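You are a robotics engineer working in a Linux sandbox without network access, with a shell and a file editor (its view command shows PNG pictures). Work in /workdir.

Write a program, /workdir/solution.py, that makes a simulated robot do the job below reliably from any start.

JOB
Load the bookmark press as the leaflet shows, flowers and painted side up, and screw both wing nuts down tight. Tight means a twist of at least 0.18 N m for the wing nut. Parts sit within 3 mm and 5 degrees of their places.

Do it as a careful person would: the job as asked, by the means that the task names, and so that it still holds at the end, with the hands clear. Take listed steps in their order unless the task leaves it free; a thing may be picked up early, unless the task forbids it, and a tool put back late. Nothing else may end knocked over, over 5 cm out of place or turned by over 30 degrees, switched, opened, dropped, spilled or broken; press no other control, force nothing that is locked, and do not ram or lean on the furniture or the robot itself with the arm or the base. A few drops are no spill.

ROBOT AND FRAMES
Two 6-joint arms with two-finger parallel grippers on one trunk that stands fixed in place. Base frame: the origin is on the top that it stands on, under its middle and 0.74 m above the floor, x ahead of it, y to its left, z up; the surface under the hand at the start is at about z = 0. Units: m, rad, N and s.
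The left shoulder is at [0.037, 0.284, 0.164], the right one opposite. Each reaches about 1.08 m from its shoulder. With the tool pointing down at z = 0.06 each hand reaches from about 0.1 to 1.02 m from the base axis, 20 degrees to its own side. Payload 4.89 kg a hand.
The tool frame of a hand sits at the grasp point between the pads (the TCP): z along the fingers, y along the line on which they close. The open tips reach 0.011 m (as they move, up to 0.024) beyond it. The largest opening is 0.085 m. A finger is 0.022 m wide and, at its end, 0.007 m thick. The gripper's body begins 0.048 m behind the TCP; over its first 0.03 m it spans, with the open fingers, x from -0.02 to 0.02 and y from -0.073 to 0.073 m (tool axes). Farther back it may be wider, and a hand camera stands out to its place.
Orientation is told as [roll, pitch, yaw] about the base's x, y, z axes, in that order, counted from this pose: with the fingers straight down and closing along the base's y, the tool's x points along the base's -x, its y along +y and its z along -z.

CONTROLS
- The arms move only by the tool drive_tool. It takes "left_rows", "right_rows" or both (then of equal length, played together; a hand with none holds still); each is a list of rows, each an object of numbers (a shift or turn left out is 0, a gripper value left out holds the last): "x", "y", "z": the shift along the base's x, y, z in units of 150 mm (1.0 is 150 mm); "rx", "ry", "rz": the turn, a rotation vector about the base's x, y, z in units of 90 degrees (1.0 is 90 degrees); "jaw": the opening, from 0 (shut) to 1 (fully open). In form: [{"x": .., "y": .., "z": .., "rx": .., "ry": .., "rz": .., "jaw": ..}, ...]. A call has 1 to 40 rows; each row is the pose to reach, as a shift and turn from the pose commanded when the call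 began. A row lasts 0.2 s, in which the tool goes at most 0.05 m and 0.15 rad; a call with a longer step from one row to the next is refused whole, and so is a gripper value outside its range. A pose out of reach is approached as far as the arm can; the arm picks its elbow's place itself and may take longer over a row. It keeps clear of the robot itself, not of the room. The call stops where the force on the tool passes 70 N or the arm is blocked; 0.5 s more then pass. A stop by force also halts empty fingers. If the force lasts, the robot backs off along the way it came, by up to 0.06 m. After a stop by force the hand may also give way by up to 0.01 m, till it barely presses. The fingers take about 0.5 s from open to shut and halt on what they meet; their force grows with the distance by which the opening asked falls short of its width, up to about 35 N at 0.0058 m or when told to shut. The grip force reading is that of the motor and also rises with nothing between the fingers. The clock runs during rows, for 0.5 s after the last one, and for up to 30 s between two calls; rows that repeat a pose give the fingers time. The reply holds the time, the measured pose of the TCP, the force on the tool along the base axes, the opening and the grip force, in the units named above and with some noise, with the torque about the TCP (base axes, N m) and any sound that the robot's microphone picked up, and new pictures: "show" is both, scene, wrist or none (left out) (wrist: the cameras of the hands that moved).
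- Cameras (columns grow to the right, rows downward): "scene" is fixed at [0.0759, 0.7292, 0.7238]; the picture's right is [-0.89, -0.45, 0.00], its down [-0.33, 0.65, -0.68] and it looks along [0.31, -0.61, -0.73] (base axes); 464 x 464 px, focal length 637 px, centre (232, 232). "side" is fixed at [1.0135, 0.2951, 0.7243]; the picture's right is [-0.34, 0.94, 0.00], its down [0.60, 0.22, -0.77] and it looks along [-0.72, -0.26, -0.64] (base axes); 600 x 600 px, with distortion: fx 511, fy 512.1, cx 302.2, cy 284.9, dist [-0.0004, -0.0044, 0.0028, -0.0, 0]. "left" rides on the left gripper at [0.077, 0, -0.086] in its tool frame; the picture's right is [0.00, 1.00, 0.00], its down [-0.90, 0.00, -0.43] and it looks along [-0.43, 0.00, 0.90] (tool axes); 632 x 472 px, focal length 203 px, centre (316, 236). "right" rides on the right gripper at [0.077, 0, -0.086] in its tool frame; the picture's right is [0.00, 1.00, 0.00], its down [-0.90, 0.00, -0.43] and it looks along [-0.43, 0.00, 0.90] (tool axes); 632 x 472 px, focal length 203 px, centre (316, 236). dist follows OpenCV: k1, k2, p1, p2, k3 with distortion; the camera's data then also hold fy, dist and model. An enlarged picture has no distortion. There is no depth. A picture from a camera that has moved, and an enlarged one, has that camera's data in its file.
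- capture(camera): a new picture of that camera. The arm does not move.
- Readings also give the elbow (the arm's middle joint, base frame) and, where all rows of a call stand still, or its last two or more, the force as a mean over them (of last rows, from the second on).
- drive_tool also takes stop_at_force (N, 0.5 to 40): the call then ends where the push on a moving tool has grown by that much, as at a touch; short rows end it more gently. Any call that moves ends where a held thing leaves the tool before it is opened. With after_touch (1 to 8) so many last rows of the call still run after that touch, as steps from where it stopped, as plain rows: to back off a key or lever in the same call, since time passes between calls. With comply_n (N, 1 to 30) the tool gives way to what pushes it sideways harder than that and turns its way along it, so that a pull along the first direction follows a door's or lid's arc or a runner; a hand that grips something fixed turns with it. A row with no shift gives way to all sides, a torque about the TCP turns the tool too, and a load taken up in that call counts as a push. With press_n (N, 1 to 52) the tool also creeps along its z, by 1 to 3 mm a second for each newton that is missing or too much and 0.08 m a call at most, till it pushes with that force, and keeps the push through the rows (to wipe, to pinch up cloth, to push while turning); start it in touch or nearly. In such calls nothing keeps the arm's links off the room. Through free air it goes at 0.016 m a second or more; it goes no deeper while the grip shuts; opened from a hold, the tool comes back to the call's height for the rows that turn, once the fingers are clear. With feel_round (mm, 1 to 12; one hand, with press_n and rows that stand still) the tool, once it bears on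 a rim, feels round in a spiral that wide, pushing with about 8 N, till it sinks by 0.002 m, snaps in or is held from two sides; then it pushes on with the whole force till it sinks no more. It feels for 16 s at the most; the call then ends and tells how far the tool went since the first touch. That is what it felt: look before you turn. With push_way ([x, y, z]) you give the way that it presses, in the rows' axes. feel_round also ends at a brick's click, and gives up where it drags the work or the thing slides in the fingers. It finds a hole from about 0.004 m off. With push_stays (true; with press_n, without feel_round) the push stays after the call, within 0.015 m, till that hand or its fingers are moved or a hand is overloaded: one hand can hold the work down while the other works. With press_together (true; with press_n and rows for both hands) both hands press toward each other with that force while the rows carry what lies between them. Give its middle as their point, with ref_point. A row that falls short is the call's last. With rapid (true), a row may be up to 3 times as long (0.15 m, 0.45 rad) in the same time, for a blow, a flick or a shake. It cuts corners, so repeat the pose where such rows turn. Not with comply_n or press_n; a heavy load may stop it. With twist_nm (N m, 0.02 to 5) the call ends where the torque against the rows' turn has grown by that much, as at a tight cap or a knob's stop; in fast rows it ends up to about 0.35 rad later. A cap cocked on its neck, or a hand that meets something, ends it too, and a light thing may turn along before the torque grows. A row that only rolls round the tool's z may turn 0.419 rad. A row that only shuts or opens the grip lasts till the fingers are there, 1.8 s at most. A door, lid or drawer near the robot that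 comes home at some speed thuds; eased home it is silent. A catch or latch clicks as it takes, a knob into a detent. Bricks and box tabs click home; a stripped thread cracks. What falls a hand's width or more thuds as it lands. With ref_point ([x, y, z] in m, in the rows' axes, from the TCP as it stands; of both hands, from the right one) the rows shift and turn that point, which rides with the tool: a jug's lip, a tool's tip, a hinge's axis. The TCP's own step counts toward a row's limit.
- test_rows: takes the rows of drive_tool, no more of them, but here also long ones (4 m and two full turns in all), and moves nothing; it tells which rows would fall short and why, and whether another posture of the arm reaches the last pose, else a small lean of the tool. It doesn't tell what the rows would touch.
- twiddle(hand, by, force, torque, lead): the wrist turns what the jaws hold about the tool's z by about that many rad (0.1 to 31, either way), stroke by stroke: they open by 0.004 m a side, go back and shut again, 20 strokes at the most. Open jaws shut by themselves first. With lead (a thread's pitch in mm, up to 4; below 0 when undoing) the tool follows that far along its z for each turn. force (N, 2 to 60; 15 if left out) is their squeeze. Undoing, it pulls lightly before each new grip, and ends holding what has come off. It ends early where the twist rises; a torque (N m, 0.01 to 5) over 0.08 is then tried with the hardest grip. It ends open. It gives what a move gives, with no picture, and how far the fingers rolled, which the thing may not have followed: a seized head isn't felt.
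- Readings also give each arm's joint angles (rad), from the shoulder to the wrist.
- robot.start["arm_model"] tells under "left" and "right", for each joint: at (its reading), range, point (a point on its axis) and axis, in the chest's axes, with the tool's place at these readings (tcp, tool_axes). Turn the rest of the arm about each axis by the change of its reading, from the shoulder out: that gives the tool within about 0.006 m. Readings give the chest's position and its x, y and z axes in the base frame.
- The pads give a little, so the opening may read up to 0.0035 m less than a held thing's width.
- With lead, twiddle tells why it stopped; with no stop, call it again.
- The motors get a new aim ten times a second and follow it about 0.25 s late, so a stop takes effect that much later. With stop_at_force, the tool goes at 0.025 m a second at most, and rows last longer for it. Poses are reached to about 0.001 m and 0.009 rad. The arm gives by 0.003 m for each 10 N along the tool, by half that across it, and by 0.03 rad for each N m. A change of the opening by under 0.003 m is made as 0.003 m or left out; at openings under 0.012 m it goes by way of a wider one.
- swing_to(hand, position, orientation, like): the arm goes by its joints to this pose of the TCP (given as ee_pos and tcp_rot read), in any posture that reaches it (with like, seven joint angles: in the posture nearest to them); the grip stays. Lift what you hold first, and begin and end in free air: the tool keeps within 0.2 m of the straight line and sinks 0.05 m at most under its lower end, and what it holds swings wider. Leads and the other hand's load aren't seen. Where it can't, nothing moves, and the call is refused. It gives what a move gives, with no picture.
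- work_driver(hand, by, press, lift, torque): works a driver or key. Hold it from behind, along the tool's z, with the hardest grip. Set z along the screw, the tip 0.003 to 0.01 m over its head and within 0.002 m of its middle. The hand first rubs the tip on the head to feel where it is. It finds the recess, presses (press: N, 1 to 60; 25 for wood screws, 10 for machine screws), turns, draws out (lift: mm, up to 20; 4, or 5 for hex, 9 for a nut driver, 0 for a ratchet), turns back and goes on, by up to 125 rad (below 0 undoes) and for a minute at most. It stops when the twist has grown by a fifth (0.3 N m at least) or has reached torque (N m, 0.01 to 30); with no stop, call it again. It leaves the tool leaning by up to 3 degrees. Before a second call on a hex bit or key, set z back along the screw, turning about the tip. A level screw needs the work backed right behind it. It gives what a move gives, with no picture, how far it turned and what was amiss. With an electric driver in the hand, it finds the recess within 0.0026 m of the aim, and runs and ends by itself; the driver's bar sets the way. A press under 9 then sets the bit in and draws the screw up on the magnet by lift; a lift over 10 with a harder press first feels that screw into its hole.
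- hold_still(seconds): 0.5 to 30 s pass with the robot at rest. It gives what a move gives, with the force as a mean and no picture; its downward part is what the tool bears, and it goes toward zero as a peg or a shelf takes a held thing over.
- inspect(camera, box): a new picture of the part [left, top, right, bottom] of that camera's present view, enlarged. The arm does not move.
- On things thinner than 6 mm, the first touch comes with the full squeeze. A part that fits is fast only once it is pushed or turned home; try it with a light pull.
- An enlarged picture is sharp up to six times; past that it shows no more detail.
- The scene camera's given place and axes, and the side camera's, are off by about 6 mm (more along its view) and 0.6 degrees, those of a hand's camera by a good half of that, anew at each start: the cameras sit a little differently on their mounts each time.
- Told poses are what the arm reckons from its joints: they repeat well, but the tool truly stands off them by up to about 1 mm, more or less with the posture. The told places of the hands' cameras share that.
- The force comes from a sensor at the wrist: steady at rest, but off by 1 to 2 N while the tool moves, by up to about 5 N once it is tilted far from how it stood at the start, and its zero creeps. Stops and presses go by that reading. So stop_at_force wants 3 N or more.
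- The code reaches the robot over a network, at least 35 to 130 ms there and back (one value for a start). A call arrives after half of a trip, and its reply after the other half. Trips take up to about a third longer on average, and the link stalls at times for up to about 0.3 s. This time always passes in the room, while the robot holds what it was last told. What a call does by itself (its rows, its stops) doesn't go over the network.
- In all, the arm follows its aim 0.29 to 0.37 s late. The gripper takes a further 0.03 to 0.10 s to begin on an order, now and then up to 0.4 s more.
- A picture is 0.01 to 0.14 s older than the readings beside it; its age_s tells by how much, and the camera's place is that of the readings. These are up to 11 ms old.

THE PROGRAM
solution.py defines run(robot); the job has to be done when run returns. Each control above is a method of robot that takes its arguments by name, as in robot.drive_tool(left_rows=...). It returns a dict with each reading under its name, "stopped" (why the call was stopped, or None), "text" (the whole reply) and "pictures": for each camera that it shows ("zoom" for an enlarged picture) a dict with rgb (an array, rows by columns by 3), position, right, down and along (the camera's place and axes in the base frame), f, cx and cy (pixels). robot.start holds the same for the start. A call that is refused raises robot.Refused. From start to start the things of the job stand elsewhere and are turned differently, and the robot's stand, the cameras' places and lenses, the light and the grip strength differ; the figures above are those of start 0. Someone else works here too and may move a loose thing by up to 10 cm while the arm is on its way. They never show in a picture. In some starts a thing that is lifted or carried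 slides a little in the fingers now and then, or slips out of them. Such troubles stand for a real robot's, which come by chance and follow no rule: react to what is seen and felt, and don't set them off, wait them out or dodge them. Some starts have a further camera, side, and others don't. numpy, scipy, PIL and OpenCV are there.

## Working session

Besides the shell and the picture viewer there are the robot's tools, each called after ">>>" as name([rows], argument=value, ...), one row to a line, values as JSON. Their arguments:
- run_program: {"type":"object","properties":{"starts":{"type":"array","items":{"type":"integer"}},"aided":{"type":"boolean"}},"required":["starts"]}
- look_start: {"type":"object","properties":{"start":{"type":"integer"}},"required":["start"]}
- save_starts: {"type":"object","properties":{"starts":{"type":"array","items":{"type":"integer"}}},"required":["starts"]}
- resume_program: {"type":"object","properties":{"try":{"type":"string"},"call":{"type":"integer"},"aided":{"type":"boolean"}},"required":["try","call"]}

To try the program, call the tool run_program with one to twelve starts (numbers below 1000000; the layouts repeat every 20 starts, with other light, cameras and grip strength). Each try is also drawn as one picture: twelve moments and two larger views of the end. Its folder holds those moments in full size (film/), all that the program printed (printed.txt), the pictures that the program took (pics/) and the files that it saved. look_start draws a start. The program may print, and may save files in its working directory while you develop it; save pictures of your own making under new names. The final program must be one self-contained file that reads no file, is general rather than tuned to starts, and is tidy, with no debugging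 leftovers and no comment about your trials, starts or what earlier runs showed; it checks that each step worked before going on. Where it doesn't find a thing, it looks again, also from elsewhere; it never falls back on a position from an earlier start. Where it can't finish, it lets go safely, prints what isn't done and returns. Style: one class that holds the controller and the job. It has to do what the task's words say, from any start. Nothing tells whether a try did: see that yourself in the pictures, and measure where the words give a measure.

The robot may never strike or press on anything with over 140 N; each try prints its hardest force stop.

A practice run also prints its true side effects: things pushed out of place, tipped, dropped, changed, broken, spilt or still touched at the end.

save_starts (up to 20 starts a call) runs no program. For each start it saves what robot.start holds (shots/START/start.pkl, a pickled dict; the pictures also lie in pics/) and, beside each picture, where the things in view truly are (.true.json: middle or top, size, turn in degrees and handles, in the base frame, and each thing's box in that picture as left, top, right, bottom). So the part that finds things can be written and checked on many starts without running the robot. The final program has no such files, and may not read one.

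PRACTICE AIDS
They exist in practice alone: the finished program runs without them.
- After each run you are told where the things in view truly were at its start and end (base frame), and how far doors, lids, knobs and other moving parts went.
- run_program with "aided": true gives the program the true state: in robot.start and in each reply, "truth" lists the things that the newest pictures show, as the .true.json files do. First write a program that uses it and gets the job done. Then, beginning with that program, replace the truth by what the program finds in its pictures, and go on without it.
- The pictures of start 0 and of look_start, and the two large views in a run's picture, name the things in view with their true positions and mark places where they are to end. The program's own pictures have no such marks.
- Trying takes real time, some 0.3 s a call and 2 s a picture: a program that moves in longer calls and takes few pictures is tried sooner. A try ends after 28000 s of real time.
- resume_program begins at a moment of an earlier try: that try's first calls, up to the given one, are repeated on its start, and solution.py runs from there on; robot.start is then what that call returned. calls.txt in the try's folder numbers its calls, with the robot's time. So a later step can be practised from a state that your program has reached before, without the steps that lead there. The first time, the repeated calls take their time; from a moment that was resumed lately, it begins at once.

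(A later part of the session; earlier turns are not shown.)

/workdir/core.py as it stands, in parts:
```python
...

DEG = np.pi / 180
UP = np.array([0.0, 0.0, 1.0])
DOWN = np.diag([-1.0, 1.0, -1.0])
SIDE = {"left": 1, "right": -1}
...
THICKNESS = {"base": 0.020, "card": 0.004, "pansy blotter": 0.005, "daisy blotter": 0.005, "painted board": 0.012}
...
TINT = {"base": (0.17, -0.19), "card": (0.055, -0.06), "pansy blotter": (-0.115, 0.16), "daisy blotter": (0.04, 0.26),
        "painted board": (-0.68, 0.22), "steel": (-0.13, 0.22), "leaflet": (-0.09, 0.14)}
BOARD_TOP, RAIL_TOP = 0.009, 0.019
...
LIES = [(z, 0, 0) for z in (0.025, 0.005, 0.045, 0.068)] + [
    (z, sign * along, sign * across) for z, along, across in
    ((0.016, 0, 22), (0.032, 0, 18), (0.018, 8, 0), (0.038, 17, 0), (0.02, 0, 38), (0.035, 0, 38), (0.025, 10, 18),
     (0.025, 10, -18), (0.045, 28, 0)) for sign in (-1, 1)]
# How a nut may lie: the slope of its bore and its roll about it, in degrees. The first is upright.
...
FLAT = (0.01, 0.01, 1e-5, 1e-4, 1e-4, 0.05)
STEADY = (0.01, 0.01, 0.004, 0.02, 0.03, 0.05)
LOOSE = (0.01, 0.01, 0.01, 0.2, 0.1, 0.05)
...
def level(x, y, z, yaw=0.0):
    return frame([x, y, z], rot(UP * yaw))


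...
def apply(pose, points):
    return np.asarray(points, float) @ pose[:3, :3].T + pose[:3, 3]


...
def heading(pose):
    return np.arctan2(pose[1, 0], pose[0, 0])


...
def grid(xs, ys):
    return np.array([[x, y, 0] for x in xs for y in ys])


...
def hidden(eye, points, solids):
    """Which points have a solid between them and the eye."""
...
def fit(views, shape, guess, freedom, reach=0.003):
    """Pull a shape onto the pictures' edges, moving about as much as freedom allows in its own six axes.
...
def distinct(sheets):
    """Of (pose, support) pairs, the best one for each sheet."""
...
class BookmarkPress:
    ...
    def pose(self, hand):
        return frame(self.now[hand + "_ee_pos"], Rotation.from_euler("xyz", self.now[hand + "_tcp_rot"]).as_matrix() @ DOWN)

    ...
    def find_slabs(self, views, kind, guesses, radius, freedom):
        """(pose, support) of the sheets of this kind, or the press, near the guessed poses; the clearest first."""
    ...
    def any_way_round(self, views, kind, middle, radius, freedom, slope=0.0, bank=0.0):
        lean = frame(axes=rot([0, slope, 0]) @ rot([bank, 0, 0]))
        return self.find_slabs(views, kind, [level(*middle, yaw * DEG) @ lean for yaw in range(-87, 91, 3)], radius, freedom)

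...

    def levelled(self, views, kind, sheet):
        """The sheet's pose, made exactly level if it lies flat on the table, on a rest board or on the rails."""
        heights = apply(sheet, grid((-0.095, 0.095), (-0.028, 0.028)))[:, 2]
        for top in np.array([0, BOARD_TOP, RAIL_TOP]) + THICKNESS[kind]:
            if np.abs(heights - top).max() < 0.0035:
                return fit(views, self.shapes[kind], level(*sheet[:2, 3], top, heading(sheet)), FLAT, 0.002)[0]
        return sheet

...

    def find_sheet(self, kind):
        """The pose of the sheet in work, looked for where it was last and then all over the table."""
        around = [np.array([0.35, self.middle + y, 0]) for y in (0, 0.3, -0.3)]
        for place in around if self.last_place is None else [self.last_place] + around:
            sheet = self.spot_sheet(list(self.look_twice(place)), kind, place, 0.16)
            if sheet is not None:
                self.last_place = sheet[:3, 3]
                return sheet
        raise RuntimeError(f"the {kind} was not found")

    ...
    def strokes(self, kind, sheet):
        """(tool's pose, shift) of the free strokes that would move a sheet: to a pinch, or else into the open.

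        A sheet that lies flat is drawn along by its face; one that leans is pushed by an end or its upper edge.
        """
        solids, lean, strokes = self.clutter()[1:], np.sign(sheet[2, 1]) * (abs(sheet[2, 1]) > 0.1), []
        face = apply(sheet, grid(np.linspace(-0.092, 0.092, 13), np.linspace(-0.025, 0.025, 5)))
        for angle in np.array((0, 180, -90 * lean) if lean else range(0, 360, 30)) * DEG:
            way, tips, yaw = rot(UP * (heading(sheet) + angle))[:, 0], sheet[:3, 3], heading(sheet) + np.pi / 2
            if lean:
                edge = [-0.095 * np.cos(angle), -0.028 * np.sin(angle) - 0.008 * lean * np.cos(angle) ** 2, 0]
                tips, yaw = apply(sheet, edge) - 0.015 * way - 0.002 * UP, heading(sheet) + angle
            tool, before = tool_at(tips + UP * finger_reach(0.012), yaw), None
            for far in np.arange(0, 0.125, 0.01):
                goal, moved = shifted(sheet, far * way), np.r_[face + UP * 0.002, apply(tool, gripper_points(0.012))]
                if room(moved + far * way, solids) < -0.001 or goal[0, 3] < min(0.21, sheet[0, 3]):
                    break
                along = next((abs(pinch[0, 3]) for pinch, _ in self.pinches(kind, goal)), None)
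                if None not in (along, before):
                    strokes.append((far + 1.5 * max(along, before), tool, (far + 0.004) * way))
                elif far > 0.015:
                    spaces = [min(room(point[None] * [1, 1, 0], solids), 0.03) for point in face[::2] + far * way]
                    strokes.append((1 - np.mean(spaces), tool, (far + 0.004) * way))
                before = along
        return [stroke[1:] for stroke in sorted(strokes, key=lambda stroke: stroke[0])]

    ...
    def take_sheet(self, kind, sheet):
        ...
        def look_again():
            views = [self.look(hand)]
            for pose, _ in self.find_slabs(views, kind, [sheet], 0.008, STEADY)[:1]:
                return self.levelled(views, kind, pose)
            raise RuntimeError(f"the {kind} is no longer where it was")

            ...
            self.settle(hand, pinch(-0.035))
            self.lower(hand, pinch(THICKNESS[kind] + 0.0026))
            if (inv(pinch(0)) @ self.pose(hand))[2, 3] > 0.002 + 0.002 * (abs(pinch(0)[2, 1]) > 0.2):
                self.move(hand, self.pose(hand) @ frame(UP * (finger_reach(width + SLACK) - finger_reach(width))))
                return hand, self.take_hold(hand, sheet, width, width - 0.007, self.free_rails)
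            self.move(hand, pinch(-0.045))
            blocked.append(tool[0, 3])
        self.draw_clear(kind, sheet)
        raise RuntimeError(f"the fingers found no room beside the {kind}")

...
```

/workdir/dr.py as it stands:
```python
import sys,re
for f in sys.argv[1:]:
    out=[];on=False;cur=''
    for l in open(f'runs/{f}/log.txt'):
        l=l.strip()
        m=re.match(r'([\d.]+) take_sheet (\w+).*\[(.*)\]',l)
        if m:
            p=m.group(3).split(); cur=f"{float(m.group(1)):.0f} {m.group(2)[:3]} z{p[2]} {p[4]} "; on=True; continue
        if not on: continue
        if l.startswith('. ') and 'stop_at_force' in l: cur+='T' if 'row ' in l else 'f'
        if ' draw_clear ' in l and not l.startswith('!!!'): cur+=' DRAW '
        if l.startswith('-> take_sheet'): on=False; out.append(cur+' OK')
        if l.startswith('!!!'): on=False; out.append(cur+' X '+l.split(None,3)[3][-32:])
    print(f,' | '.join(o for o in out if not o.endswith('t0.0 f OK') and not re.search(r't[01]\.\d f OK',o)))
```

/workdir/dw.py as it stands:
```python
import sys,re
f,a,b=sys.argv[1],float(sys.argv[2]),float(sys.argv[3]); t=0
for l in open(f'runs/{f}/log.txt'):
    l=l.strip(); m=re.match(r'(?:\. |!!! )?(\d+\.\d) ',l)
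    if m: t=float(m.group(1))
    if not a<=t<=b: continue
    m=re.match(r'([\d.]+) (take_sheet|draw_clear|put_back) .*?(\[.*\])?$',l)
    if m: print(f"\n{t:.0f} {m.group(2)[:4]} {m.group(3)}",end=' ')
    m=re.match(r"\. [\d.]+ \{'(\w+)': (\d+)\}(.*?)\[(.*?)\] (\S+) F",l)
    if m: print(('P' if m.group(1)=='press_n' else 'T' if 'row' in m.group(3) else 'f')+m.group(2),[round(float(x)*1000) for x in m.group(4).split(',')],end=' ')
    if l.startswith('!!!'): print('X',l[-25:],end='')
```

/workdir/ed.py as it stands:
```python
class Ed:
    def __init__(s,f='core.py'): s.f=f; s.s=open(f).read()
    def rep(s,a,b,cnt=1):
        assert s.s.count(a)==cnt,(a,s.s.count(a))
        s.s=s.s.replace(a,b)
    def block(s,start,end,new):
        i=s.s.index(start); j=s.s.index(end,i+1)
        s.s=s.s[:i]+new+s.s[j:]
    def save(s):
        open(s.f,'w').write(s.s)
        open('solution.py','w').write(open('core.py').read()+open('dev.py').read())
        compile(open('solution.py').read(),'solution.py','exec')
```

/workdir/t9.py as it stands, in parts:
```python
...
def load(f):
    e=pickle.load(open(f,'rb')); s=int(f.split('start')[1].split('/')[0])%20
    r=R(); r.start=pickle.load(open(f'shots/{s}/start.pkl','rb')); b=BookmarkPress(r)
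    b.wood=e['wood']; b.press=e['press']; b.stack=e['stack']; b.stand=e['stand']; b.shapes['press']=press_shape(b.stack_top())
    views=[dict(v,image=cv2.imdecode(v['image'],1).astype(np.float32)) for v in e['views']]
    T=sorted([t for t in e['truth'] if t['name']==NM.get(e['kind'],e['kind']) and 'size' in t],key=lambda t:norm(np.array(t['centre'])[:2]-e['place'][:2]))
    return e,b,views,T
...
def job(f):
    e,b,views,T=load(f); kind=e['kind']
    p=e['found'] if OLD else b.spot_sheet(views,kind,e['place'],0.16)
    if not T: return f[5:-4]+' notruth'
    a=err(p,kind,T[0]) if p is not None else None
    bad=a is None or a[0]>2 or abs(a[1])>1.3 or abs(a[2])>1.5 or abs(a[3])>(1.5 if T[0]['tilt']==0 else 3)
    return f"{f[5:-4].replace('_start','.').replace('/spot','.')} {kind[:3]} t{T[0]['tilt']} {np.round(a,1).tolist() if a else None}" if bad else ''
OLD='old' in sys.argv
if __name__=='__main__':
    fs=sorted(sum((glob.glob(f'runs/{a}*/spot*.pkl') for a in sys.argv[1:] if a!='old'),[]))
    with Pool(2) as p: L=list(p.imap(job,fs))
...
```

>>> run_program(starts=[1,8,12], aided=true)

```text
start 1: the program ran to its end; ended at 1603 s after 968 calls; force stops 0; side effects: none; picture: runs/029_start1/film.png
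truly, at the start (base frame, m): bookmark press base middle [0.302, 0.061, 0.031], turned -112.0 degrees; corrugated card middle [0.313, 0.275, 0.021], turned 0.0 degrees; pansy blotter middle [0.334, -0.338, 0.022], turned 4.0 degrees; corrugated card middle [0.329, -0.254, 0.021], turned 4.0 degrees; daisy blotter middle [0.314, 0.443, 0.022], turned 0.0 degrees; corrugated card middle [0.314, 0.359, 0.021], turned 0.0 degrees; painted press board middle [0.324, -0.17, 0.025], turned 4.0 degrees; wing nut middle [0.102, 0.225, 0.007], turned -131.0 degrees; wing nut middle [0.37, -0.081, 0.007], turned 98.0 degrees; bookmark press leaflet middle [0.563, 0.036, 0.133], turned -88.0 degrees; pencil sharpener crank middle [0.887, -0.21, 0.119], turned to -0.0 degrees (shut 0.0, open 360.0); brush washer plug middle [0.774, 0.2, 0.06], turned 90.0 degrees; card rest board middle [0.281, 0.359, 0.01], turned -90.0 degrees; paint tube middle [0.89, -0.07, 0.064], turned 80.0 degrees; brush washer cord middle [0.813, 0.195, 0.009]; bud vase middle [0.8, 0.0, 0.067], turned 0.0 degrees
truly, at the end (base frame, m): bookmark press base middle [0.301, 0.062, 0.031], turned -112.0 degrees; corrugated card middle [0.317, 0.173, 0.023], turned -20.0 degrees; pansy blotter middle [0.301, 0.061, 0.026], turned 67.0 degrees; corrugated card middle [0.301, 0.062, 0.022], turned 67.0 degrees; daisy blotter middle [0.301, 0.062, 0.035], turned 68.0 degrees; corrugated card middle [0.301, 0.063, 0.031], turned 68.0 degrees; painted press board middle [0.324, -0.17, 0.025], turned 4.0 degrees; wing nut middle [0.102, 0.225, 0.007], turned -131.0 degrees; wing nut middle [0.354, -0.118, 0.009], turned -173.0 degrees
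truly, parts that move: pencil sharpener crank turns from 0 (shut) to 360 (open) degrees: -0 at the start, -0 to -0 on the way, -0 at the end
Stopped: the card was not found.
Not done: lay the card, lay the painted board, screw a wing nut tight, screw a wing nut tight.
24

start 8: the program ran to its end; ended at 1001 s after 539 calls; force stops 0; side effects: none; picture: runs/029_start8/film.png
truly, at the start (base frame, m): bookmark press base middle [0.261, -0.128, 0.031], turned -155.0 degrees; corrugated card middle [0.332, 0.104, 0.021], turned 6.0 degrees; pansy blotter middle [0.317, -0.481, 0.022], turned -6.0 degrees; corrugated card middle [0.325, -0.397, 0.021], turned -6.0 degrees; daisy blotter middle [0.316, 0.271, 0.022], turned 6.0 degrees; corrugated card middle [0.324, 0.187, 0.021], turned 6.0 degrees; painted press board middle [0.333, -0.313, 0.025], turned -6.0 degrees; wing nut middle [0.361, 0.004, 0.007], turned -10.0 degrees; wing nut middle [0.196, -0.42, 0.016], turned -82.0 degrees; bookmark press leaflet middle [0.568, -0.1, 0.133], turned -91.0 degrees; brush washer plug middle [0.774, 0.05, 0.06], turned 90.0 degrees; card rest board middle [0.291, 0.184, 0.01], turned -84.0 degrees; bud vase middle [0.8, -0.15, 0.067], turned 0.0 degrees; brush washer cord middle [0.813, 0.045, 0.009]; lid rest board middle [0.505, 0.0, -0.164], turned -90.0 degrees
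truly, at the end (base frame, m): bookmark press base middle [0.261, -0.128, 0.031], turned -155.0 degrees; corrugated card middle [0.332, 0.104, 0.021], turned 6.0 degrees; pansy blotter middle [0.264, -0.146, 0.044], turned 25.0 degrees; corrugated card middle [0.26, -0.127, 0.022], turned 25.0 degrees; daisy blotter middle [0.316, 0.271, 0.022], turned 6.0 degrees; corrugated card middle [0.324, 0.187, 0.021], turned 6.0 degrees; painted press board middle [0.333, -0.313, 0.025], turned -6.0 degrees; wing nut middle [0.361, 0.004, 0.007], turned -10.0 degrees; wing nut middle [0.196, -0.418, 0.016], turned -82.0 degrees
truly, parts that move: pencil sharpener shavings tray slides from 0 (shut) to 55 (open) mm: 0 at the start, 0 to 0 on the way, 0 at the end
Stopped: the pansy blotter was not found.
Not done: lay the pansy blotter, lay the card, lay the daisy blotter, lay the card, lay the painted board, screw a wing nut tight, screw a wing nut tight.
14

start 12: the program ran to its end; ended at 464 s after 277 calls; force stops 0; side effects: none; picture: runs/029_start12/film.png
truly, at the start (base frame, m): bookmark press base middle [0.363, 0.03, 0.031], turned -86.0 degrees; corrugated card middle [0.347, 0.245, 0.021], turned 12.0 degrees; pansy blotter middle [0.388, -0.319, 0.022], turned 0.0 degrees; corrugated card middle [0.388, -0.235, 0.021], turned 0.0 degrees; daisy blotter middle [0.312, 0.409, 0.022], turned 12.0 degrees; corrugated card middle [0.329, 0.327, 0.021], turned 12.0 degrees; painted press board middle [0.388, -0.151, 0.025], turned 0.0 degrees; wing nut middle [0.256, 0.118, 0.007], turned 113.0 degrees; wing nut middle [0.194, -0.157, 0.007], turned 83.0 degrees; bookmark press leaflet middle [0.609, 0.078, 0.133], turned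 -89.0 degrees; pencil sharpener crank middle [0.937, -0.21, 0.119], turned to -0.0 degrees (shut 0.0, open 360.0); blotter rest board middle [0.355, -0.235, 0.01], turned -90.0 degrees; bud vase middle [0.85, 0.0, 0.067], turned 0.0 degrees; brush washer bowl middle [0.96, 0.202, 0.083], turned 90.0 degrees; brush washer scrub mat middle [0.96, 0.2, 0.057], turned to -0.0 degrees (shut 0.0, open 360.0); paint tube middle [0.94, -0.01, 0.064], turned 90.0 degrees
truly, at the end (base frame, m): bookmark press base middle [0.363, 0.03, 0.031], turned -86.0 degrees; corrugated card middle [0.347, 0.245, 0.021], turned 12.0 degrees; pansy blotter middle [0.388, -0.319, 0.022], turned 0.0 degrees; corrugated card middle [0.463, 0.043, 0.002], turned -86.0 degrees; daisy blotter middle [0.312, 0.409, 0.022], turned 12.0 degrees; corrugated card middle [0.329, 0.327, 0.021], turned 12.0 degrees; painted press board middle [0.388, -0.151, 0.025], turned 0.0 degrees; wing nut middle [0.256, 0.118, 0.007], turned 113.0 degrees; wing nut middle [0.194, -0.157, 0.007], turned 83.0 degrees
truly, parts that move: pencil sharpener crank turns from 0 (shut) to 360 (open) degrees: -0 at the start, -0 to -0 on the way, -0 at the end; brush washer scrub mat turns from 0 (shut) to 360 (open) degrees: -0 at the start, -0 to -0 on the way, -0 at the end
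Stopped: the left hand does not hold its part.
Not done: lay the card, lay the pansy blotter, lay the card, lay the daisy blotter, lay the card, lay the painted board, screw a wing nut tight, screw a wing nut tight.
12
```

```bash
cd /workdir; python3 dw.py 029_start12 100 300; echo; python3 dr.py 029_start1 029_start8 | sed 's/rs found no room beside the//g' | cut -c1-1100; python3 t9.py 029 old | cut -c1-600; python3 - <<'E'
import pickle,cv2,glob,numpy as np
ims=[]
for r in ('029_start8',):
    fs=sorted(glob.glob(f'runs/{r}/spot*.pkl'))
    e=pickle.load(open(fs[0],'rb')); print([t for t in e['truth'] if 'pansy' in t['name']])
    for v in e['views']: ims.append(cv2.imdecode(v['image'],1)[0:400,60:580,::-1])
fs=sorted(glob.glob('runs/029_start1/film/11*'))
ims.append(cv2.resize(cv2.imread(fs[0]),(520,400)))
cv2.imwrite('v/a.png',np.hstack(ims))
E
grep "TRUTH corr" runs/029_start1/log.txt | tail -2
```

```text
X !!! 105.0 lay D
116 take [367.8 35.5 24.9 h-55.5 t1.9] T3 [372, 28, 38] X !!! 151.9 lay D
163 take [412.3 39.4 16.2 h-85.8 t32.7] 
163 draw [412.3 39.4 16.2 h-85.8 t32.7] f3 [374, 37, 49] f4 [418, 40, 49] X d no room beside the card
198 take [422.7 40.7 14.2 h-85.9 t22.2] 
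198 draw [422.7 40.7 14.2 h-85.9 t22.2] f3 [382, 38, 44] T4 [383, 38, 44] X d no room beside the card
225 take [423.1 40.9 14.4 h-85.9 t22.1] 
225 draw [423.1 40.9 14.4 h-85.9 t22.1] T3 [382, 38, 44] f4 [426, 41, 45] X d no room beside the card
254 take [427.6 40.8 4.0 h-86.7 t0.0] 
254 draw [427.6 40.8 4.0 h-86.7 t0.0] T3 [428, 41, 28] P4 [461, 43, 28] X d no room beside the card
288 take [458.2 43.4 5.5 h-86.7 t5.7] 
029_start1 107 car z31.2 t15.4 f OK | 153 car z15.1 t24.2  DRAW ff X  card | 188 car z4.0 t0.0  DRAW T X  card | 224 car z3.8 t5.4  DRAW T X  card | 266 car z4.0 t0.0 T OK | 387 pan z5.0 t0.0 T DRAW T X no room beside the pansy blotter | 423 pan z5.0 t0.0 TT OK | 529 car z30.8 t15.6 T OK | 561 car z32.6 t0.1 T OK | 641 dai z37.5 t0.6 T OK | 675 dai z54.3 t9.8 f OK | 1259 car z28.6 t24.9  X e card is no longer where it was
029_start8 120 car z23.0 t0.0 T OK | 163 car z23.0 t0.0 T OK | 543 pan z16.4 t13.2  DRAW  X he pansy blotter is out of reach | 902 pan z5.0 t0.0  DRAW  X he pansy blotter is out of reach
34 cases; off: 029.1.03 car t0 [0.6, -0.2, -0.2, 5.4] | 029.1.07 car t0 [60.6, 6.9, 80.6, 15.6] | 029.1.09 car t52 None | 029.1.10 car t0 None | 029.1.11 car t52 None | 029.12.00 car t30 [2.2, -1.5, 0.2, 2.7] | 029.12.04 car t0 [1.6, 1.6, 0.3, 5.7] | 029.12.05 car t0 [2.1, 6.1, 1.0, 4.3] | 029.12.07 car t0 [1.2, 2.9, 0.9, 2.2] | 029.12.08 car t0 [19.4, 11.3, -2.8, 23.9] | 029.12.09 car t0 [1.6, 1.3, 0.5, 3.2] | 029.8.00 pan t55 None | 029.8.01 pan t55 None | 029.8.02 pan t55 None | 029.8.03 pan t55 None | 029.8.04 pan t55 None | 029.8.05 pan t55 None | 029.8.06 pan t55 None | 029.8.07 pan t55 
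[{'name': 'pansy blotter', 'centre': [0.264, -0.146, 0.044], 'size': [0.19, 0.056, 0.005], 'yaw': 25.0, 'tilt': 55, 'foot_top_z': [0.02, 0.069]}]
       TRUTH corrugated card (0.301, 0.063, 0.031) 68.0 0
       TRUTH corrugated card (0.317, 0.173, 0.023) -20.0 52
```

View /workdir/v/a.png

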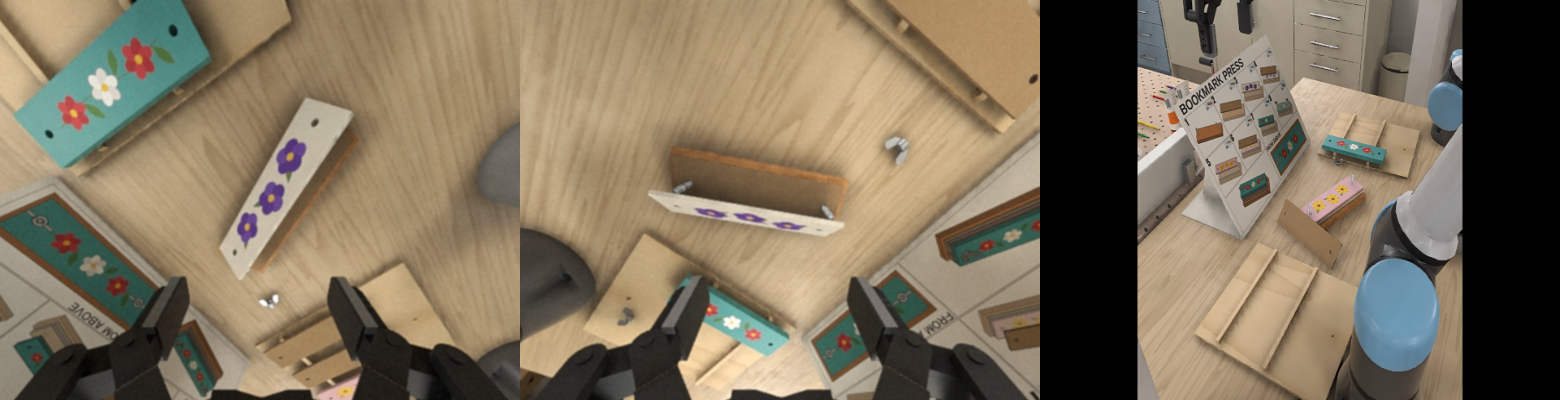

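```bash
cd /workdir; python3 - <<'E'
from ed import Ed
e=Ed()
e.rep("(0.025, 10, -18), (0.045, 28, 0)) for sign in (-1, 1)]","(0.025, 10, -18), (0.045, 28, 0), (0.025, 0, 54), (0.05, 0, 54), (0.028, 0, 70), (0.058, 0, 35)) for sign in (-1, 1)]")
e.block('''    def levelled(self, views, kind, sheet):''','''    def find_sheet(''','''    def levelled(self, views, kind, sheet, support):
        """The sheet's pose, made exactly level if it seems to lie flat on the table, on a rest board or on the rails."""
        heights = apply(sheet, grid((-0.095, 0.095), (-0.028, 0.028)))[:, 2]
        tops = np.array([0, BOARD_TOP, RAIL_TOP]) + THICKNESS[kind]
        top = tops[np.abs(tops - heights.min()).argmin()]
        if np.abs(heights - top).max() < 0.012:
            flat, flat_support = fit(views, self.shapes[kind], level(*sheet[:2, 3], top, heading(sheet)), FLAT, 0.003)
            DEBUG.append((round(np.abs(heights - top).max()*1000,1),round(flat_support-support,2),top))
            if flat_support > support - 0.04 or np.abs(heights - top).max() < 0.0025:
                return flat
        return sheet

    def flowers_up(self, view, kind, sheet):
        tints = self.tints(view, apply(sheet, grid(np.linspace(-0.055, 0.055, 23), (-0.008, 0.008))))
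        return kind == "card" or np.sum(norm(tints - TINT[kind], axis=1) > 0.3) > 0.25 * max(len(tints), 20)

    def spot_sheet(self, views, kind, place, radius):
        """The pose of the face-up sheet of this kind that is nearest to a place, however it lies, or None."""
        def possible(pose):
            corners = apply(pose, grid((-0.088, 0.088), (-0.021, 0.021)))
            return (corners[:, 2].min() > 0 and not hidden(views[0]["camera"][:3, 3], corners, self.stand).any()
                    and any(self.flowers_up(view, kind, pose) for view in views))

        found = []
        for z, slope, bank in LIES:
            matches = self.any_way_round(views, kind, (*place[:2], z), radius, LOOSE, slope * DEG, bank * DEG)
            found = distinct(found + [match for match in matches if possible(match[0])])
            if any(support > 0.62 and norm(pose[:2, 3] - place[:2]) < 0.05 for pose, support in found):
                break
        found.sort(key=lambda sheet: norm(sheet[0][:2, 3] - place[:2]) - 0.3 * sheet[1])
        return self.levelled(views, kind, *found[0]) if found else None

''')
e.rep('''            for pose, _ in self.find_slabs(views, kind, [sheet], 0.008, STEADY)[:1]:
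                return self.levelled(views, kind, pose)
''','''            for match in self.find_slabs(views, kind, [sheet], 0.008, STEADY)[:1]:
                return self.levelled(views, kind, *match)
''')
e.rep('''        for angle in np.array((0, 180, -90 * lean) if lean else range(0, 360, 30)) * DEG:
''','''        edges = (0, 180) if abs(sheet[2, 1]) > 0.72 else (0, 180, -90 * lean)
        for angle in np.array(edges if lean else range(0, 360, 30)) * DEG:
''')
e.rep("DEG = np.pi / 180\n","DEG = np.pi / 180\nDEBUG = []\n")
e.save()
E
python3 - <<'E'
import re
s=open('/workdir/t9.py').read()
s=s.replace("    if not T: return f[5:-4]+' notruth'\n","    if not T: return f[5:-4]+' notruth'\n    if p is not None: T.sort(key=lambda t:norm(np.array(t['centre'])-p[:3,3])+0.2*norm(np.array(t['centre'])[:2]-e['place'][:2]))\n    import core\n    if getattr(core,'DEBUG',0): open('v/dbg.txt','a').write(f\"{T[0]['tilt']} {T[0]['centre'][2]} {core.DEBUG[-1][0]} {core.DEBUG[-1][1]} {core.DEBUG[-1][2]:.3f}\\n\"); core.DEBUG.clear()\n    if norm(np.array(T[0]['centre'])[:2]-e['place'][:2])>0.16 and p is None: return ''\n")
open('/workdir/t9.py','w').write(s)
E
rm -f v/dbg.txt; time python3 t9.py 027 028 029 | cut -c1-1500; sort -n v/dbg.txt | awk '$1>0 || $3>2.5 || ($2>$5+0.0005)' | tr '\n' ';'
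```

```text
108 cases; off: 027.10.00 pan t44 [0.7, -1.0, 0.4, -5.0] | 028.8.02 pan t23 [0.8, -0.8, 0.1, -4.9] | 029.1.10 car t0 None | 029.12.00 car t30 [2.2, -1.6, 0.1, 2.7] | 029.12.04 car t0 [1.9, 3.7, 0.8, 3.7] | 029.12.05 car t0 [2.1, 6.2, 1.0, 4.4] | 029.12.06 car t0 [18.6, 13.5, -2.4, 23.5] | 029.12.08 car t0 [19.5, 11.1, -3.0, 23.8] | 029.12.09 car t0 [2.3, 5.3, 0.8, 2.3]
0 0.002 2.6 -0.03 0.004;0 0.002 2.6 -0.03 0.004;0 0.002 2.6 -0.03 0.004;0 0.002 3.0 -0.04 0.004;0 0.002 3.9 -0.04 0.004;0 0.002 5.9 -0.0 0.004;0 0.002 9.0 -0.05 0.004;0 0.002 9.3 -0.04 0.004;9 0.007 10.2 -0.33 0.005;
real	8m17.627s
user	15m5.184s
sys	0m15.941s
```

```bash
cd /workdir && wc -l core.py dev.py && sed -n 1,420p core.py
```

```text
 1345 core.py
   83 dev.py
 1428 total
"""Load the bookmark press in the leaflet's order and screw both wing nuts tight.

Poses are 4 x 4 matrices in the base frame. Things are found by matching the edges of their
shapes to the pictures of the hand cameras, which are calibrated on the sheets first.
"""
import contextlib
import functools
import itertools

import cv2
import numpy as np
from numpy.linalg import inv, norm
from scipy.optimize import least_squares
from scipy.spatial.transform import Rotation

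DEG = np.pi / 180
DEBUG = []
UP = np.array([0.0, 0.0, 1.0])
DOWN = np.diag([-1.0, 1.0, -1.0])
SIDE = {"left": 1, "right": -1}

# The layers from the base up, as the leaflet shows them.
ORDER = ("card", "pansy blotter", "card", "daisy blotter", "card", "painted board")
THICKNESS = {"base": 0.020, "card": 0.004, "pansy blotter": 0.005, "daisy blotter": 0.005, "painted board": 0.012}
# Colours as (log red/green, log blue/green), counted from the table's wood.
TINT = {"base": (0.17, -0.19), "card": (0.055, -0.06), "pansy blotter": (-0.115, 0.16), "daisy blotter": (0.04, 0.26),
        "painted board": (-0.68, 0.22), "steel": (-0.13, 0.22), "leaflet": (-0.09, 0.14)}

BOARD_TOP, RAIL_TOP = 0.009, 0.019
SHEET_WIDTH = 0.056
BOLT_X, BOLT_TOP, THREAD_PITCH = 0.078, 0.063, 0.001
NUT_SPAN, NUT_HEIGHT = 0.032, 0.018
WING_MM = [(4.5, 1.3), (12.2, 4.8), (12.9, 5.8), (16, 14.4), (15.9, 15.7), (15.1, 17.2), (13.8, 18), (9.3, 18),
           (8.2, 17.4), (7.5, 16.2), (4.5, 5.6)]
TWIST = 0.40       # N m, well over the 0.18 that counts as tight
HOLD_DOWN = 25     # N on the nut, so that the loose press does not turn along
TRAVEL_Z = 0.12
SLACK = 0.008      # how much wider than a sheet the fingers open for it
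ARM_GIVE = (0.00015, 0.00015, 0.0003)   # m per N, with the fingers down

# Where the left hand looks from (x, y, z, yaw in degrees); the right hand mirrors it.
OVERVIEW = ((0.39, 0.15, 0.24, 0), (0.37, 0.33, 0.22, 0), (0.34, 0.26, 0.22, 110), (0.34, 0.26, 0.22, -110))
CLOSE_VIEWS = ((0.36, 0.27, 0.13, -110), (0.41, 0.24, 0.13, 0), (0.36, 0.27, 0.13, 110))
# How a sheet may lie: the height of its middle, and its slope along and across in degrees.
LIES = [(z, 0, 0) for z in (0.025, 0.005, 0.045, 0.068)] + [
    (z, sign * along, sign * across) for z, along, across in
    ((0.016, 0, 22), (0.032, 0, 18), (0.018, 8, 0), (0.038, 17, 0), (0.02, 0, 38), (0.035, 0, 38), (0.025, 10, 18),
     (0.025, 10, -18), (0.045, 28, 0), (0.025, 0, 54), (0.05, 0, 54), (0.028, 0, 70), (0.058, 0, 35)) for sign in (-1, 1)]
# How a nut may lie: the slope of its bore and its roll about it, in degrees. The first is upright.
NUT_ATTITUDES = [(0, 0), *itertools.product((30, 55, 72, 90, 110, 130), (0, -19, 19, -40, 40))]
# How far a fit may move a sheet (x, y, z, and about them) that lies at a known height, about so, or anyhow.
FLAT = (0.01, 0.01, 1e-5, 1e-4, 1e-4, 0.05)
STEADY = (0.01, 0.01, 0.004, 0.02, 0.03, 0.05)
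LOOSE = (0.01, 0.01, 0.01, 0.2, 0.1, 0.05)


# ---------------------------------------------------------------- poses

def rot(vector):
    return cv2.Rodrigues(np.asarray(vector, float))[0]


def unrot(matrix):
    return Rotation.from_matrix(matrix).as_rotvec()


def wrap(angle):
    return (angle + np.pi) % (2 * np.pi) - np.pi


def frame(place=(0, 0, 0), axes=np.eye(3)):
    pose = np.eye(4)
    pose[:3, :3], pose[:3, 3] = axes, place
    return pose


def level(x, y, z, yaw=0.0):
    return frame([x, y, z], rot(UP * yaw))


def tool_at(place, yaw=0.0, pitch=0.0, bank=0.0):
    """A pose with the fingers down; a positive pitch leans the hand so that its camera rises."""
    return frame(place, rot(UP * yaw) @ rot([bank, 0, 0]) @ rot([0, pitch, 0]) @ DOWN)


def apply(pose, points):
    return np.asarray(points, float) @ pose[:3, :3].T + pose[:3, 3]


def shifted(pose, by):
    return frame(pose[:3, 3] + by, pose[:3, :3])


def heading(pose):
    return np.arctan2(pose[1, 0], pose[0, 0])


def tilt(pose):
    return np.arccos(np.clip(pose[2, 2], -1, 1))


def gap(a, b):
    """Distance and angle between two poses."""
    return norm(a[:3, 3] - b[:3, 3]), norm(unrot(a[:3, :3] @ b[:3, :3].T))


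def lean_and_yaw(tool):
    back = -tool[:3, 2]
    lean = np.cross(UP, back) * np.arctan2(norm(back[:2]), back[2]) / max(norm(back[:2]), 1e-12)
    return lean, heading(rot(-lean) @ tool[:3, :3] @ DOWN)


def between(start, goal, step, long_way=False):
    """Tool poses, one for each row, from start to goal."""
    (lean, yaw), (goal_lean, goal_yaw) = lean_and_yaw(start), lean_and_yaw(goal)
    turn, shift = wrap(goal_yaw - yaw), goal[:3, 3] - start[:3, 3]
    turn -= long_way * 2 * np.pi * np.sign(turn)
    count = int(max(norm(shift) / step, (abs(turn) + norm(goal_lean - lean)) / 0.14)) + 1
    return [frame(start[:3, 3] + shift * t, rot(lean + (goal_lean - lean) * t) @ rot(UP * (yaw + turn * t)) @ DOWN)
            for t in np.arange(1, count + 1) / count]


# ---------------------------------------------------------------- shapes

def box(x0, x1, y0, y1):
    return np.array([[x0, y0], [x1, y0], [x1, y1], [x0, y1]])


def grid(xs, ys):
    return np.array([[x, y, 0] for x in xs for y in ys])


def circle(radius, x=0.0, corners=16):
    angles = np.arange(corners) * 2 * np.pi / corners
    return np.c_[x + radius * np.cos(angles), radius * np.sin(angles)]


def prism(polygon, low, high, spacing=None, place=np.eye(4), rims=(-1, 1)):
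    """A convex prism as bounding planes and edge samples (point, tangent, both face normals, smoothness).

    With no height it is the rim of a hole; with no spacing it only hides things.
    """
    corner = np.c_[polygon, np.zeros(len(polygon))]
    side = np.roll(corner, -1, 0) - corner
    tangent = side / norm(side, axis=1, keepdims=True)
    normal = np.cross(tangent, UP)
    planes = np.r_[np.c_[normal, -np.sum(normal * corner, 1)], [[0, 0, 1, -high], [0, 0, -1, low]]] @ inv(place)

    def fractions(length):
        count = max(1, round(length / spacing))
        return (np.arange(count) + 0.5) / count

    samples = []
    for i in range(len(corner) if spacing else 0):
        for rim in rims:
            start, wall = corner[i] + UP * (high if rim > 0 else low), normal[i] if high > low else UP * rim
            samples += [[start + t * side[i], tangent[i], wall, UP * rim, 0 * UP] for t in fractions(norm(side[i]))]
        if high > low:
            smooth = UP * (normal[i - 1] @ normal[i] > 0.3)
            samples += [[corner[i] + UP * (low + t * (high - low)), UP, normal[i - 1], normal[i], smooth]
                        for t in fractions(high - low)]
    edges = np.array(samples, float).reshape(-1, 5, 3)
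    edges[:, :4] = edges[:, :4] @ place[:3, :3].T
    edges[:, 0] += place[:3, 3]
    return {"solids": [planes] if high > low else [], "edges": edges}


def join(*parts):
    return {"solids": [solid for part in parts for solid in part["solids"]],
            "edges": np.concatenate([part["edges"] for part in parts])}


def solids_at(shape, pose):
    return [solid @ inv(pose) for solid in shape["solids"]]


def sheet_shape(kind):
    """A sheet; the origin is the middle of its top."""
    holes = [prism(circle(0.0036, x), 0, 0, 0.005, rims=[1]) for x in (-BOLT_X, BOLT_X)]
    return join(prism(box(-0.0949, 0.0949, -0.0279, 0.0279), -THICKNESS[kind], 0, 0.005), *holes)


def press_shape(top):
    """The base with its bolts and a stack that ends at this height; the origin is the middle of that top."""
    bottom = THICKNESS["base"] - top
    parts = [prism(circle(0.003, x, 8), 0, BOLT_TOP - top, 0.005, rims=[1]) for x in (-BOLT_X, BOLT_X)]
    parts += [prism(box(-0.0949, 0.0949, -0.0279, 0.0279), bottom, 0, 0.005)] if bottom < 0 else []
    return join(prism(box(-0.0998, 0.0998, -0.0348, 0.0348), -top, bottom - 0.0006, 0.005), *parts)


def rest_board_shape():
    """A board with two rails for three sheets; the origin is on the table, under the middle sheet."""
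    rails = [prism(box(x - 0.004, x + 0.004, -0.12, 0.12), BOARD_TOP, RAIL_TOP, 0.01) for x in (-0.0525, 0.0525)]
    return join(prism(box(-0.173, 0.107, -0.12, 0.12), 0, BOARD_TOP, 0.01), *rails)


def bolt_shape(length):
    """The free end of a bolt; the origin is the middle of its top."""
    return join(prism(circle(0.003), -length, -0.0008, 0.002, rims=[1]),
                prism(circle(0.0022), -0.0008, 0, 0.002, rims=[1]))


def nut_shape():
    """A wing nut about its middle: x from wing tip to wing tip, z from the boss to the wings."""
    wing, foot = np.array(WING_MM) / 1000 - [0, NUT_HEIGHT / 2], 0.0001 - NUT_HEIGHT / 2
    wings = [prism(wing, -0.0012, 0.0012, 0.0016, frame(axes=rot(UP * yaw) @ rot([np.pi / 2, 0, 0])))
             for yaw in (0, np.pi)]
    bore = [prism(circle(0.0035), z, z, 0.002, rims=[rim]) for z, rim in ((foot, -1), (-0.001, 1))]
    return join(prism(circle(0.0068, corners=24), foot, -0.001, 0.0016), *wings, *bore)


def finger_reach(opening):
    """How far the finger tips stand beyond the TCP."""
    return np.sqrt(0.05715 ** 2 - (opening / 2 - 0.0054) ** 2) - 0.0329


def finger_corners(opening):
    return np.array([[x, y * opening / 2, finger_reach(opening)] for x in (-0.011, 0.011) for y in (-1, 1)])


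def gripper_shape(opening, spacing=None):
    tip, half = finger_reach(opening), opening / 2
    parts = [prism(box(-0.04, 0.04, -0.045, 0.045), -0.15, -0.064, spacing)]
    for mirror in (level(0, 0, 0), level(0, 0, 0, np.pi)):
        parts += [prism(box(-0.012, 0.012, half, half + 0.009), tip - 0.04, tip + 0.001, spacing, mirror),
                  prism(box(-0.012, 0.012, half + 0.005, half + 0.016), tip - 0.04, tip - 0.008, spacing, mirror),
                  prism(box(-0.02, 0.02, min(half, 0.01 + opening / 5), half + 0.03), -0.09, tip - 0.04, spacing, mirror)]
    return join(*parts)


@functools.cache
def gripper_points(opening):
    return gripper_shape(opening, 0.006)["edges"][:, 0]


def room(points, solids):
    """About the least distance from points to solids; below zero if they cut in."""
    return min((points @ solid[:, :3].T + solid[:, 3]).max(1).min() for solid in solids)


def hidden(eye, points, solids):
    """Which points have a solid between them and the eye."""
    covered = np.zeros(len(points), bool)
    for solid in solids:
        a, b = points @ solid[:, :3].T + solid[:, 3] + 1e-4, solid[:, :3] @ eye + solid[:, 3] + 1e-4
        crossing = a / (a - b + 1e-15)
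        enter = np.where((a > 0) & (b <= 0), crossing, 0).max(1)
        leave = np.where((a <= 0) & (b > 0), crossing, 1).min(1)
        covered |= (enter < leave) & ~((a > 0) & (b > 0)).any(1)
    return covered


def outline(shape, pose, eye):
    """The points and tangents of the edges that a shape turns to the eye."""
    edges, eye = shape["edges"], apply(inv(pose), eye)
    one, other = (np.sum(edges[:, k] * (eye - edges[:, 0]), 1) > 0 for k in (2, 3))
    edges = edges[np.where(edges[:, 4, 2] > 0, one ^ other, one | other)]
    edges = edges[~hidden(eye, edges[:, 0], shape["solids"])]
    return apply(pose, edges[:, 0]), edges[:, 1] @ pose[:3, :3].T


# ---------------------------------------------------------------- pictures

def told_pose(picture):
    axes = np.column_stack([picture[key] for key in ("right", "down", "along")])
    return frame(picture["position"], Rotation.from_matrix(axes).as_matrix())


def project(view, points):
    seen = apply(inv(view["camera"]), points)
    return view["centre"] + view["f"] * seen[..., :2] / np.maximum(seen[..., 2:], 1e-4)


def in_sight(view, points):
    pixels = project(view, points)
    inside = np.all((pixels > 2) & (pixels < np.array(view["image"].shape[1::-1]) - 3), 1)
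    return inside & ~hidden(view["camera"][:3, 3], points, view["solids"])


def sample(image, pixels):
    return cv2.remap(image, pixels.astype(np.float32), None, cv2.INTER_LINEAR, borderMode=cv2.BORDER_REPLICATE)


def chroma(colours):
    logs = np.log(colours + 4)
    return logs[..., ::2] - logs[..., 1:2]


def top_view(view, middle, half, cell):
    """The picture redrawn on a level square (columns along x, rows along y), where it is valid, and its points."""
    steps = np.arange(-half, half + cell / 2, cell)
    points = np.stack(np.broadcast_arrays(middle[0] + steps[None], middle[1] + steps[:, None], middle[2]), -1)
    blur = int(cell * view["f"] / norm(view["camera"][:3, 3] - middle)) | 1
    image = sample(cv2.blur(view["image"], (blur, blur)), project(view, points))
    coarse = points[::3, ::3]
    valid = in_sight(view, coarse.reshape(-1, 3)).reshape(coarse.shape[:2]).astype(np.uint8)
    valid = cv2.resize(valid, image.shape[1::-1], interpolation=cv2.INTER_NEAREST)
    return image, cv2.erode(valid, np.ones((3, 3))) > 0, points


def search(view, shape, guesses, radius, cell):
    """Slide guessed poses, all at one place, over the picture; yield the best matches first."""
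    middle, eye = guesses[0][:3, 3], view["camera"][:3, 3]
    span, rim = int(radius / cell), int(1.15 * norm(shape["edges"][:, 0], axis=1).max() / cell) + 8
    image, valid, _ = top_view(view, middle, (span + rim) * cell, cell)
    image = np.log(cv2.GaussianBlur(image, (0, 0), 0.7) + 12)
    dx, dy = (cv2.Sobel(image, cv2.CV_32F, *order, scale=1 / 8) for order in ((1, 0), (0, 1)))
    slope = [norm(dx * float(np.cos(a)) + dy * float(np.sin(a)), axis=2) for a in np.arange(8) * np.pi / 8]
    contrast = [(slope[k] - slope[k - 4]) / (slope[k] + slope[k - 4] + 0.04) for k in range(8)]
    contrast = [np.where(valid, cv2.dilate(c, np.ones((2, 2))), np.float32(0.1)) for c in contrast]

    def cells(points):
        return (eye + (points - eye) * (middle[2] - eye[2]) / (points[:, 2:] - eye[2]) - middle)[:, :2] / cell

    matches, size = [], 2 * span + 1
    for guess in guesses:
        points, tangents = outline(shape, guess, eye)
        along = cells(points + 1e-4 * tangents) - cells(points)
        ways = np.round(np.arctan2(along[:, 0], -along[:, 1]) * 8 / np.pi).astype(int) % 8
        total = np.zeros((size, size), np.float32)
        for (i, j), way in zip(np.clip(np.round(cells(points) + 0.5).astype(int) + rim, 0, 2 * rim), ways):
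            total += contrast[way][j:j + size, i:i + size]
        peaks = (total == cv2.dilate(total, np.ones((9, 9)))) & (total > max(0.2 * len(points), 0.5 * total.max()))
        matches += [(total[j, i] / len(points), shifted(guess, [(i - span) * cell, (j - span) * cell, 0]))
                    for j, i in zip(*np.nonzero(peaks))]
    given = []
    for _, pose in sorted(matches, key=lambda match: -match[0])[:400]:
        if all(norm(pose[:3, 3] - old[:3, 3]) > 6 * cell or np.sum(pose[:3, :3] * old[:3, :3]) < 2.9 for old in given):
            given.append(pose)
            yield pose


def edge_offsets(view, points, tangents, reach):
    """For each edge point: how far off the picture's edge lies, its strength, in which direction, within what reach."""
    pixels = project(view, points)
    along = project(view, points + 1e-4 * tangents) - pixels
    along /= norm(along, axis=1, keepdims=True) + 1e-12
    across = along[:, ::-1] * [-1, 1]
    way = np.stack([np.sum((project(view, points + 1e-4 * axis) - pixels) * across, 1) for axis in np.eye(3)], 1) / 1e-4
    scale = norm(way, axis=1) + 1e-9
    limit = np.maximum(reach * scale, 1.2)[:, None]
    steps = np.arange(-np.ceil(limit.max()) - 1.5, np.ceil(limit.max()) + 1.6, 0.5)
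    profile = sum(sample(view["image"], (pixels + k * along)[:, None] + steps[:, None] * across[:, None])
                  for k in (-1, 0, 1)) / 3
    slope, steps = norm(profile[:, 2:] - profile[:, :-2], axis=2), steps[2:-2]
    before, here, after = slope[:, :-2], slope[:, 1:-1], slope[:, 2:]
    strength = here / (here + 0.025 * (profile.mean((1, 2))[:, None] + 40))
    strength *= (here >= before) & (here > after) & (np.abs(steps) <= limit)
    best = np.arange(len(points)), (strength ** 2 * np.exp(-(steps / limit) ** 2)).argmax(1)
    fraction = 0.25 * (after - before)[best] / ((2 * here - before - after)[best] + 1e-9)
    offset = steps[best[1]] + np.clip(fraction, -0.25, 0.25)
    return offset / scale, strength[best], way / scale[:, None], limit[:, 0] / scale


def fit(views, shape, guess, freedom, reach=0.003):
    """Pull a shape onto the pictures' edges, moving about as much as freedom allows in its own six axes.

    Returns the pose and how well the edges bear it out, from 0 to 1.
    """
    pose, prior = guess, np.kron(np.eye(2), guess[:3, :3].T) / np.array(freedom)[:, None]
    for reach in np.geomspace(reach, 0.0004, 7):
        rows = [prior]
        wanted = [prior @ np.r_[guess[:3, 3] - pose[:3, 3], unrot(guess[:3, :3] @ pose[:3, :3].T)]]
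        support, share = [], 0
        for view in views:
            points, tangents = outline(shape, pose, view["camera"][:3, 3])
            seen = in_sight(view, points)
            if seen.sum() < 8:
                continue
            offset, strength, way, limit = edge_offsets(view, points[seen], tangents[seen], reach)
            weight = strength / np.hypot(limit, 3 * offset)
            rows.append(np.c_[way, np.cross(points[seen] - pose[:3, 3], way)] * weight[:, None])
            wanted.append(offset * weight)
            support.append(strength * np.exp(-(1.5 * offset / limit) ** 2))
            share = max(share, seen.mean())
        if not support:
            return guess, 0.0
        change = np.linalg.lstsq(np.vstack(rows), np.concatenate(wanted), rcond=None)[0]
        pose = frame(pose[:3, 3] + change[:3], rot(change[3:]) @ pose[:3, :3])
    return pose, np.concatenate(support).mean() * min(1, share / 0.4)


def distinct(sheets):
    """Of (pose, support) pairs, the best one for each sheet."""
    kept = []
    for pose, support in sorted(sheets, key=lambda sheet: -sheet[1]):
        if all(np.any(np.abs(apply(inv(old), pose[:3, 3]))[:2] > (0.15, 0.04)) for old, _ in kept):
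            kept.append((pose, support))
    return kept


class BookmarkPress:
    """Drives both arms through the job. A step that did not work raises RuntimeError and is tried anew."""

    def __init__(self, robot):
        self.robot, self.now = robot, robot.start
        self.arms = robot.start["arm_model"]
        self.shapes = {kind: sheet_shape(kind) for kind in ORDER}
        self.shapes.update({"press": press_shape(THICKNESS["base"]), "rest board": rest_board_shape()})
        self.nut = nut_shape()
        self.mount = {hand: inv(self.pose(hand)) @ told_pose(robot.start["pictures"][hand]) for hand in SIDE}
        self.wood = {}            # the table's colour in each camera
        self.leaflet = None       # the middle of its foot
        self.stand = []           # the solid that the leaflet and its stand fill
        self.middle = 0.0         # y of the table's middle
        self.press = None
        self.places = {}          # kind: where the loose sheets of that kind were seen
        self.boards = {}          # hand: the pose of the rest board on its side
        self.stack = ["base"]
        self.nuts = []            # the ends of the press (-1, 1) whose bolts bear a nut
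        self.tight = set()
        self.active = "left"
        self.free_rails = []      # poses on the rails that sheets have been taken from
        self.load = {}            # hand: the width of what it holds, its pose in the tool's frame and where it may rest
        self.last_place = None    # where the part in work was last seen, put or lost

    # ------------------------------------------------------------ readings and the arms' geometry

    def call(self, control, **arguments):
        try:
```

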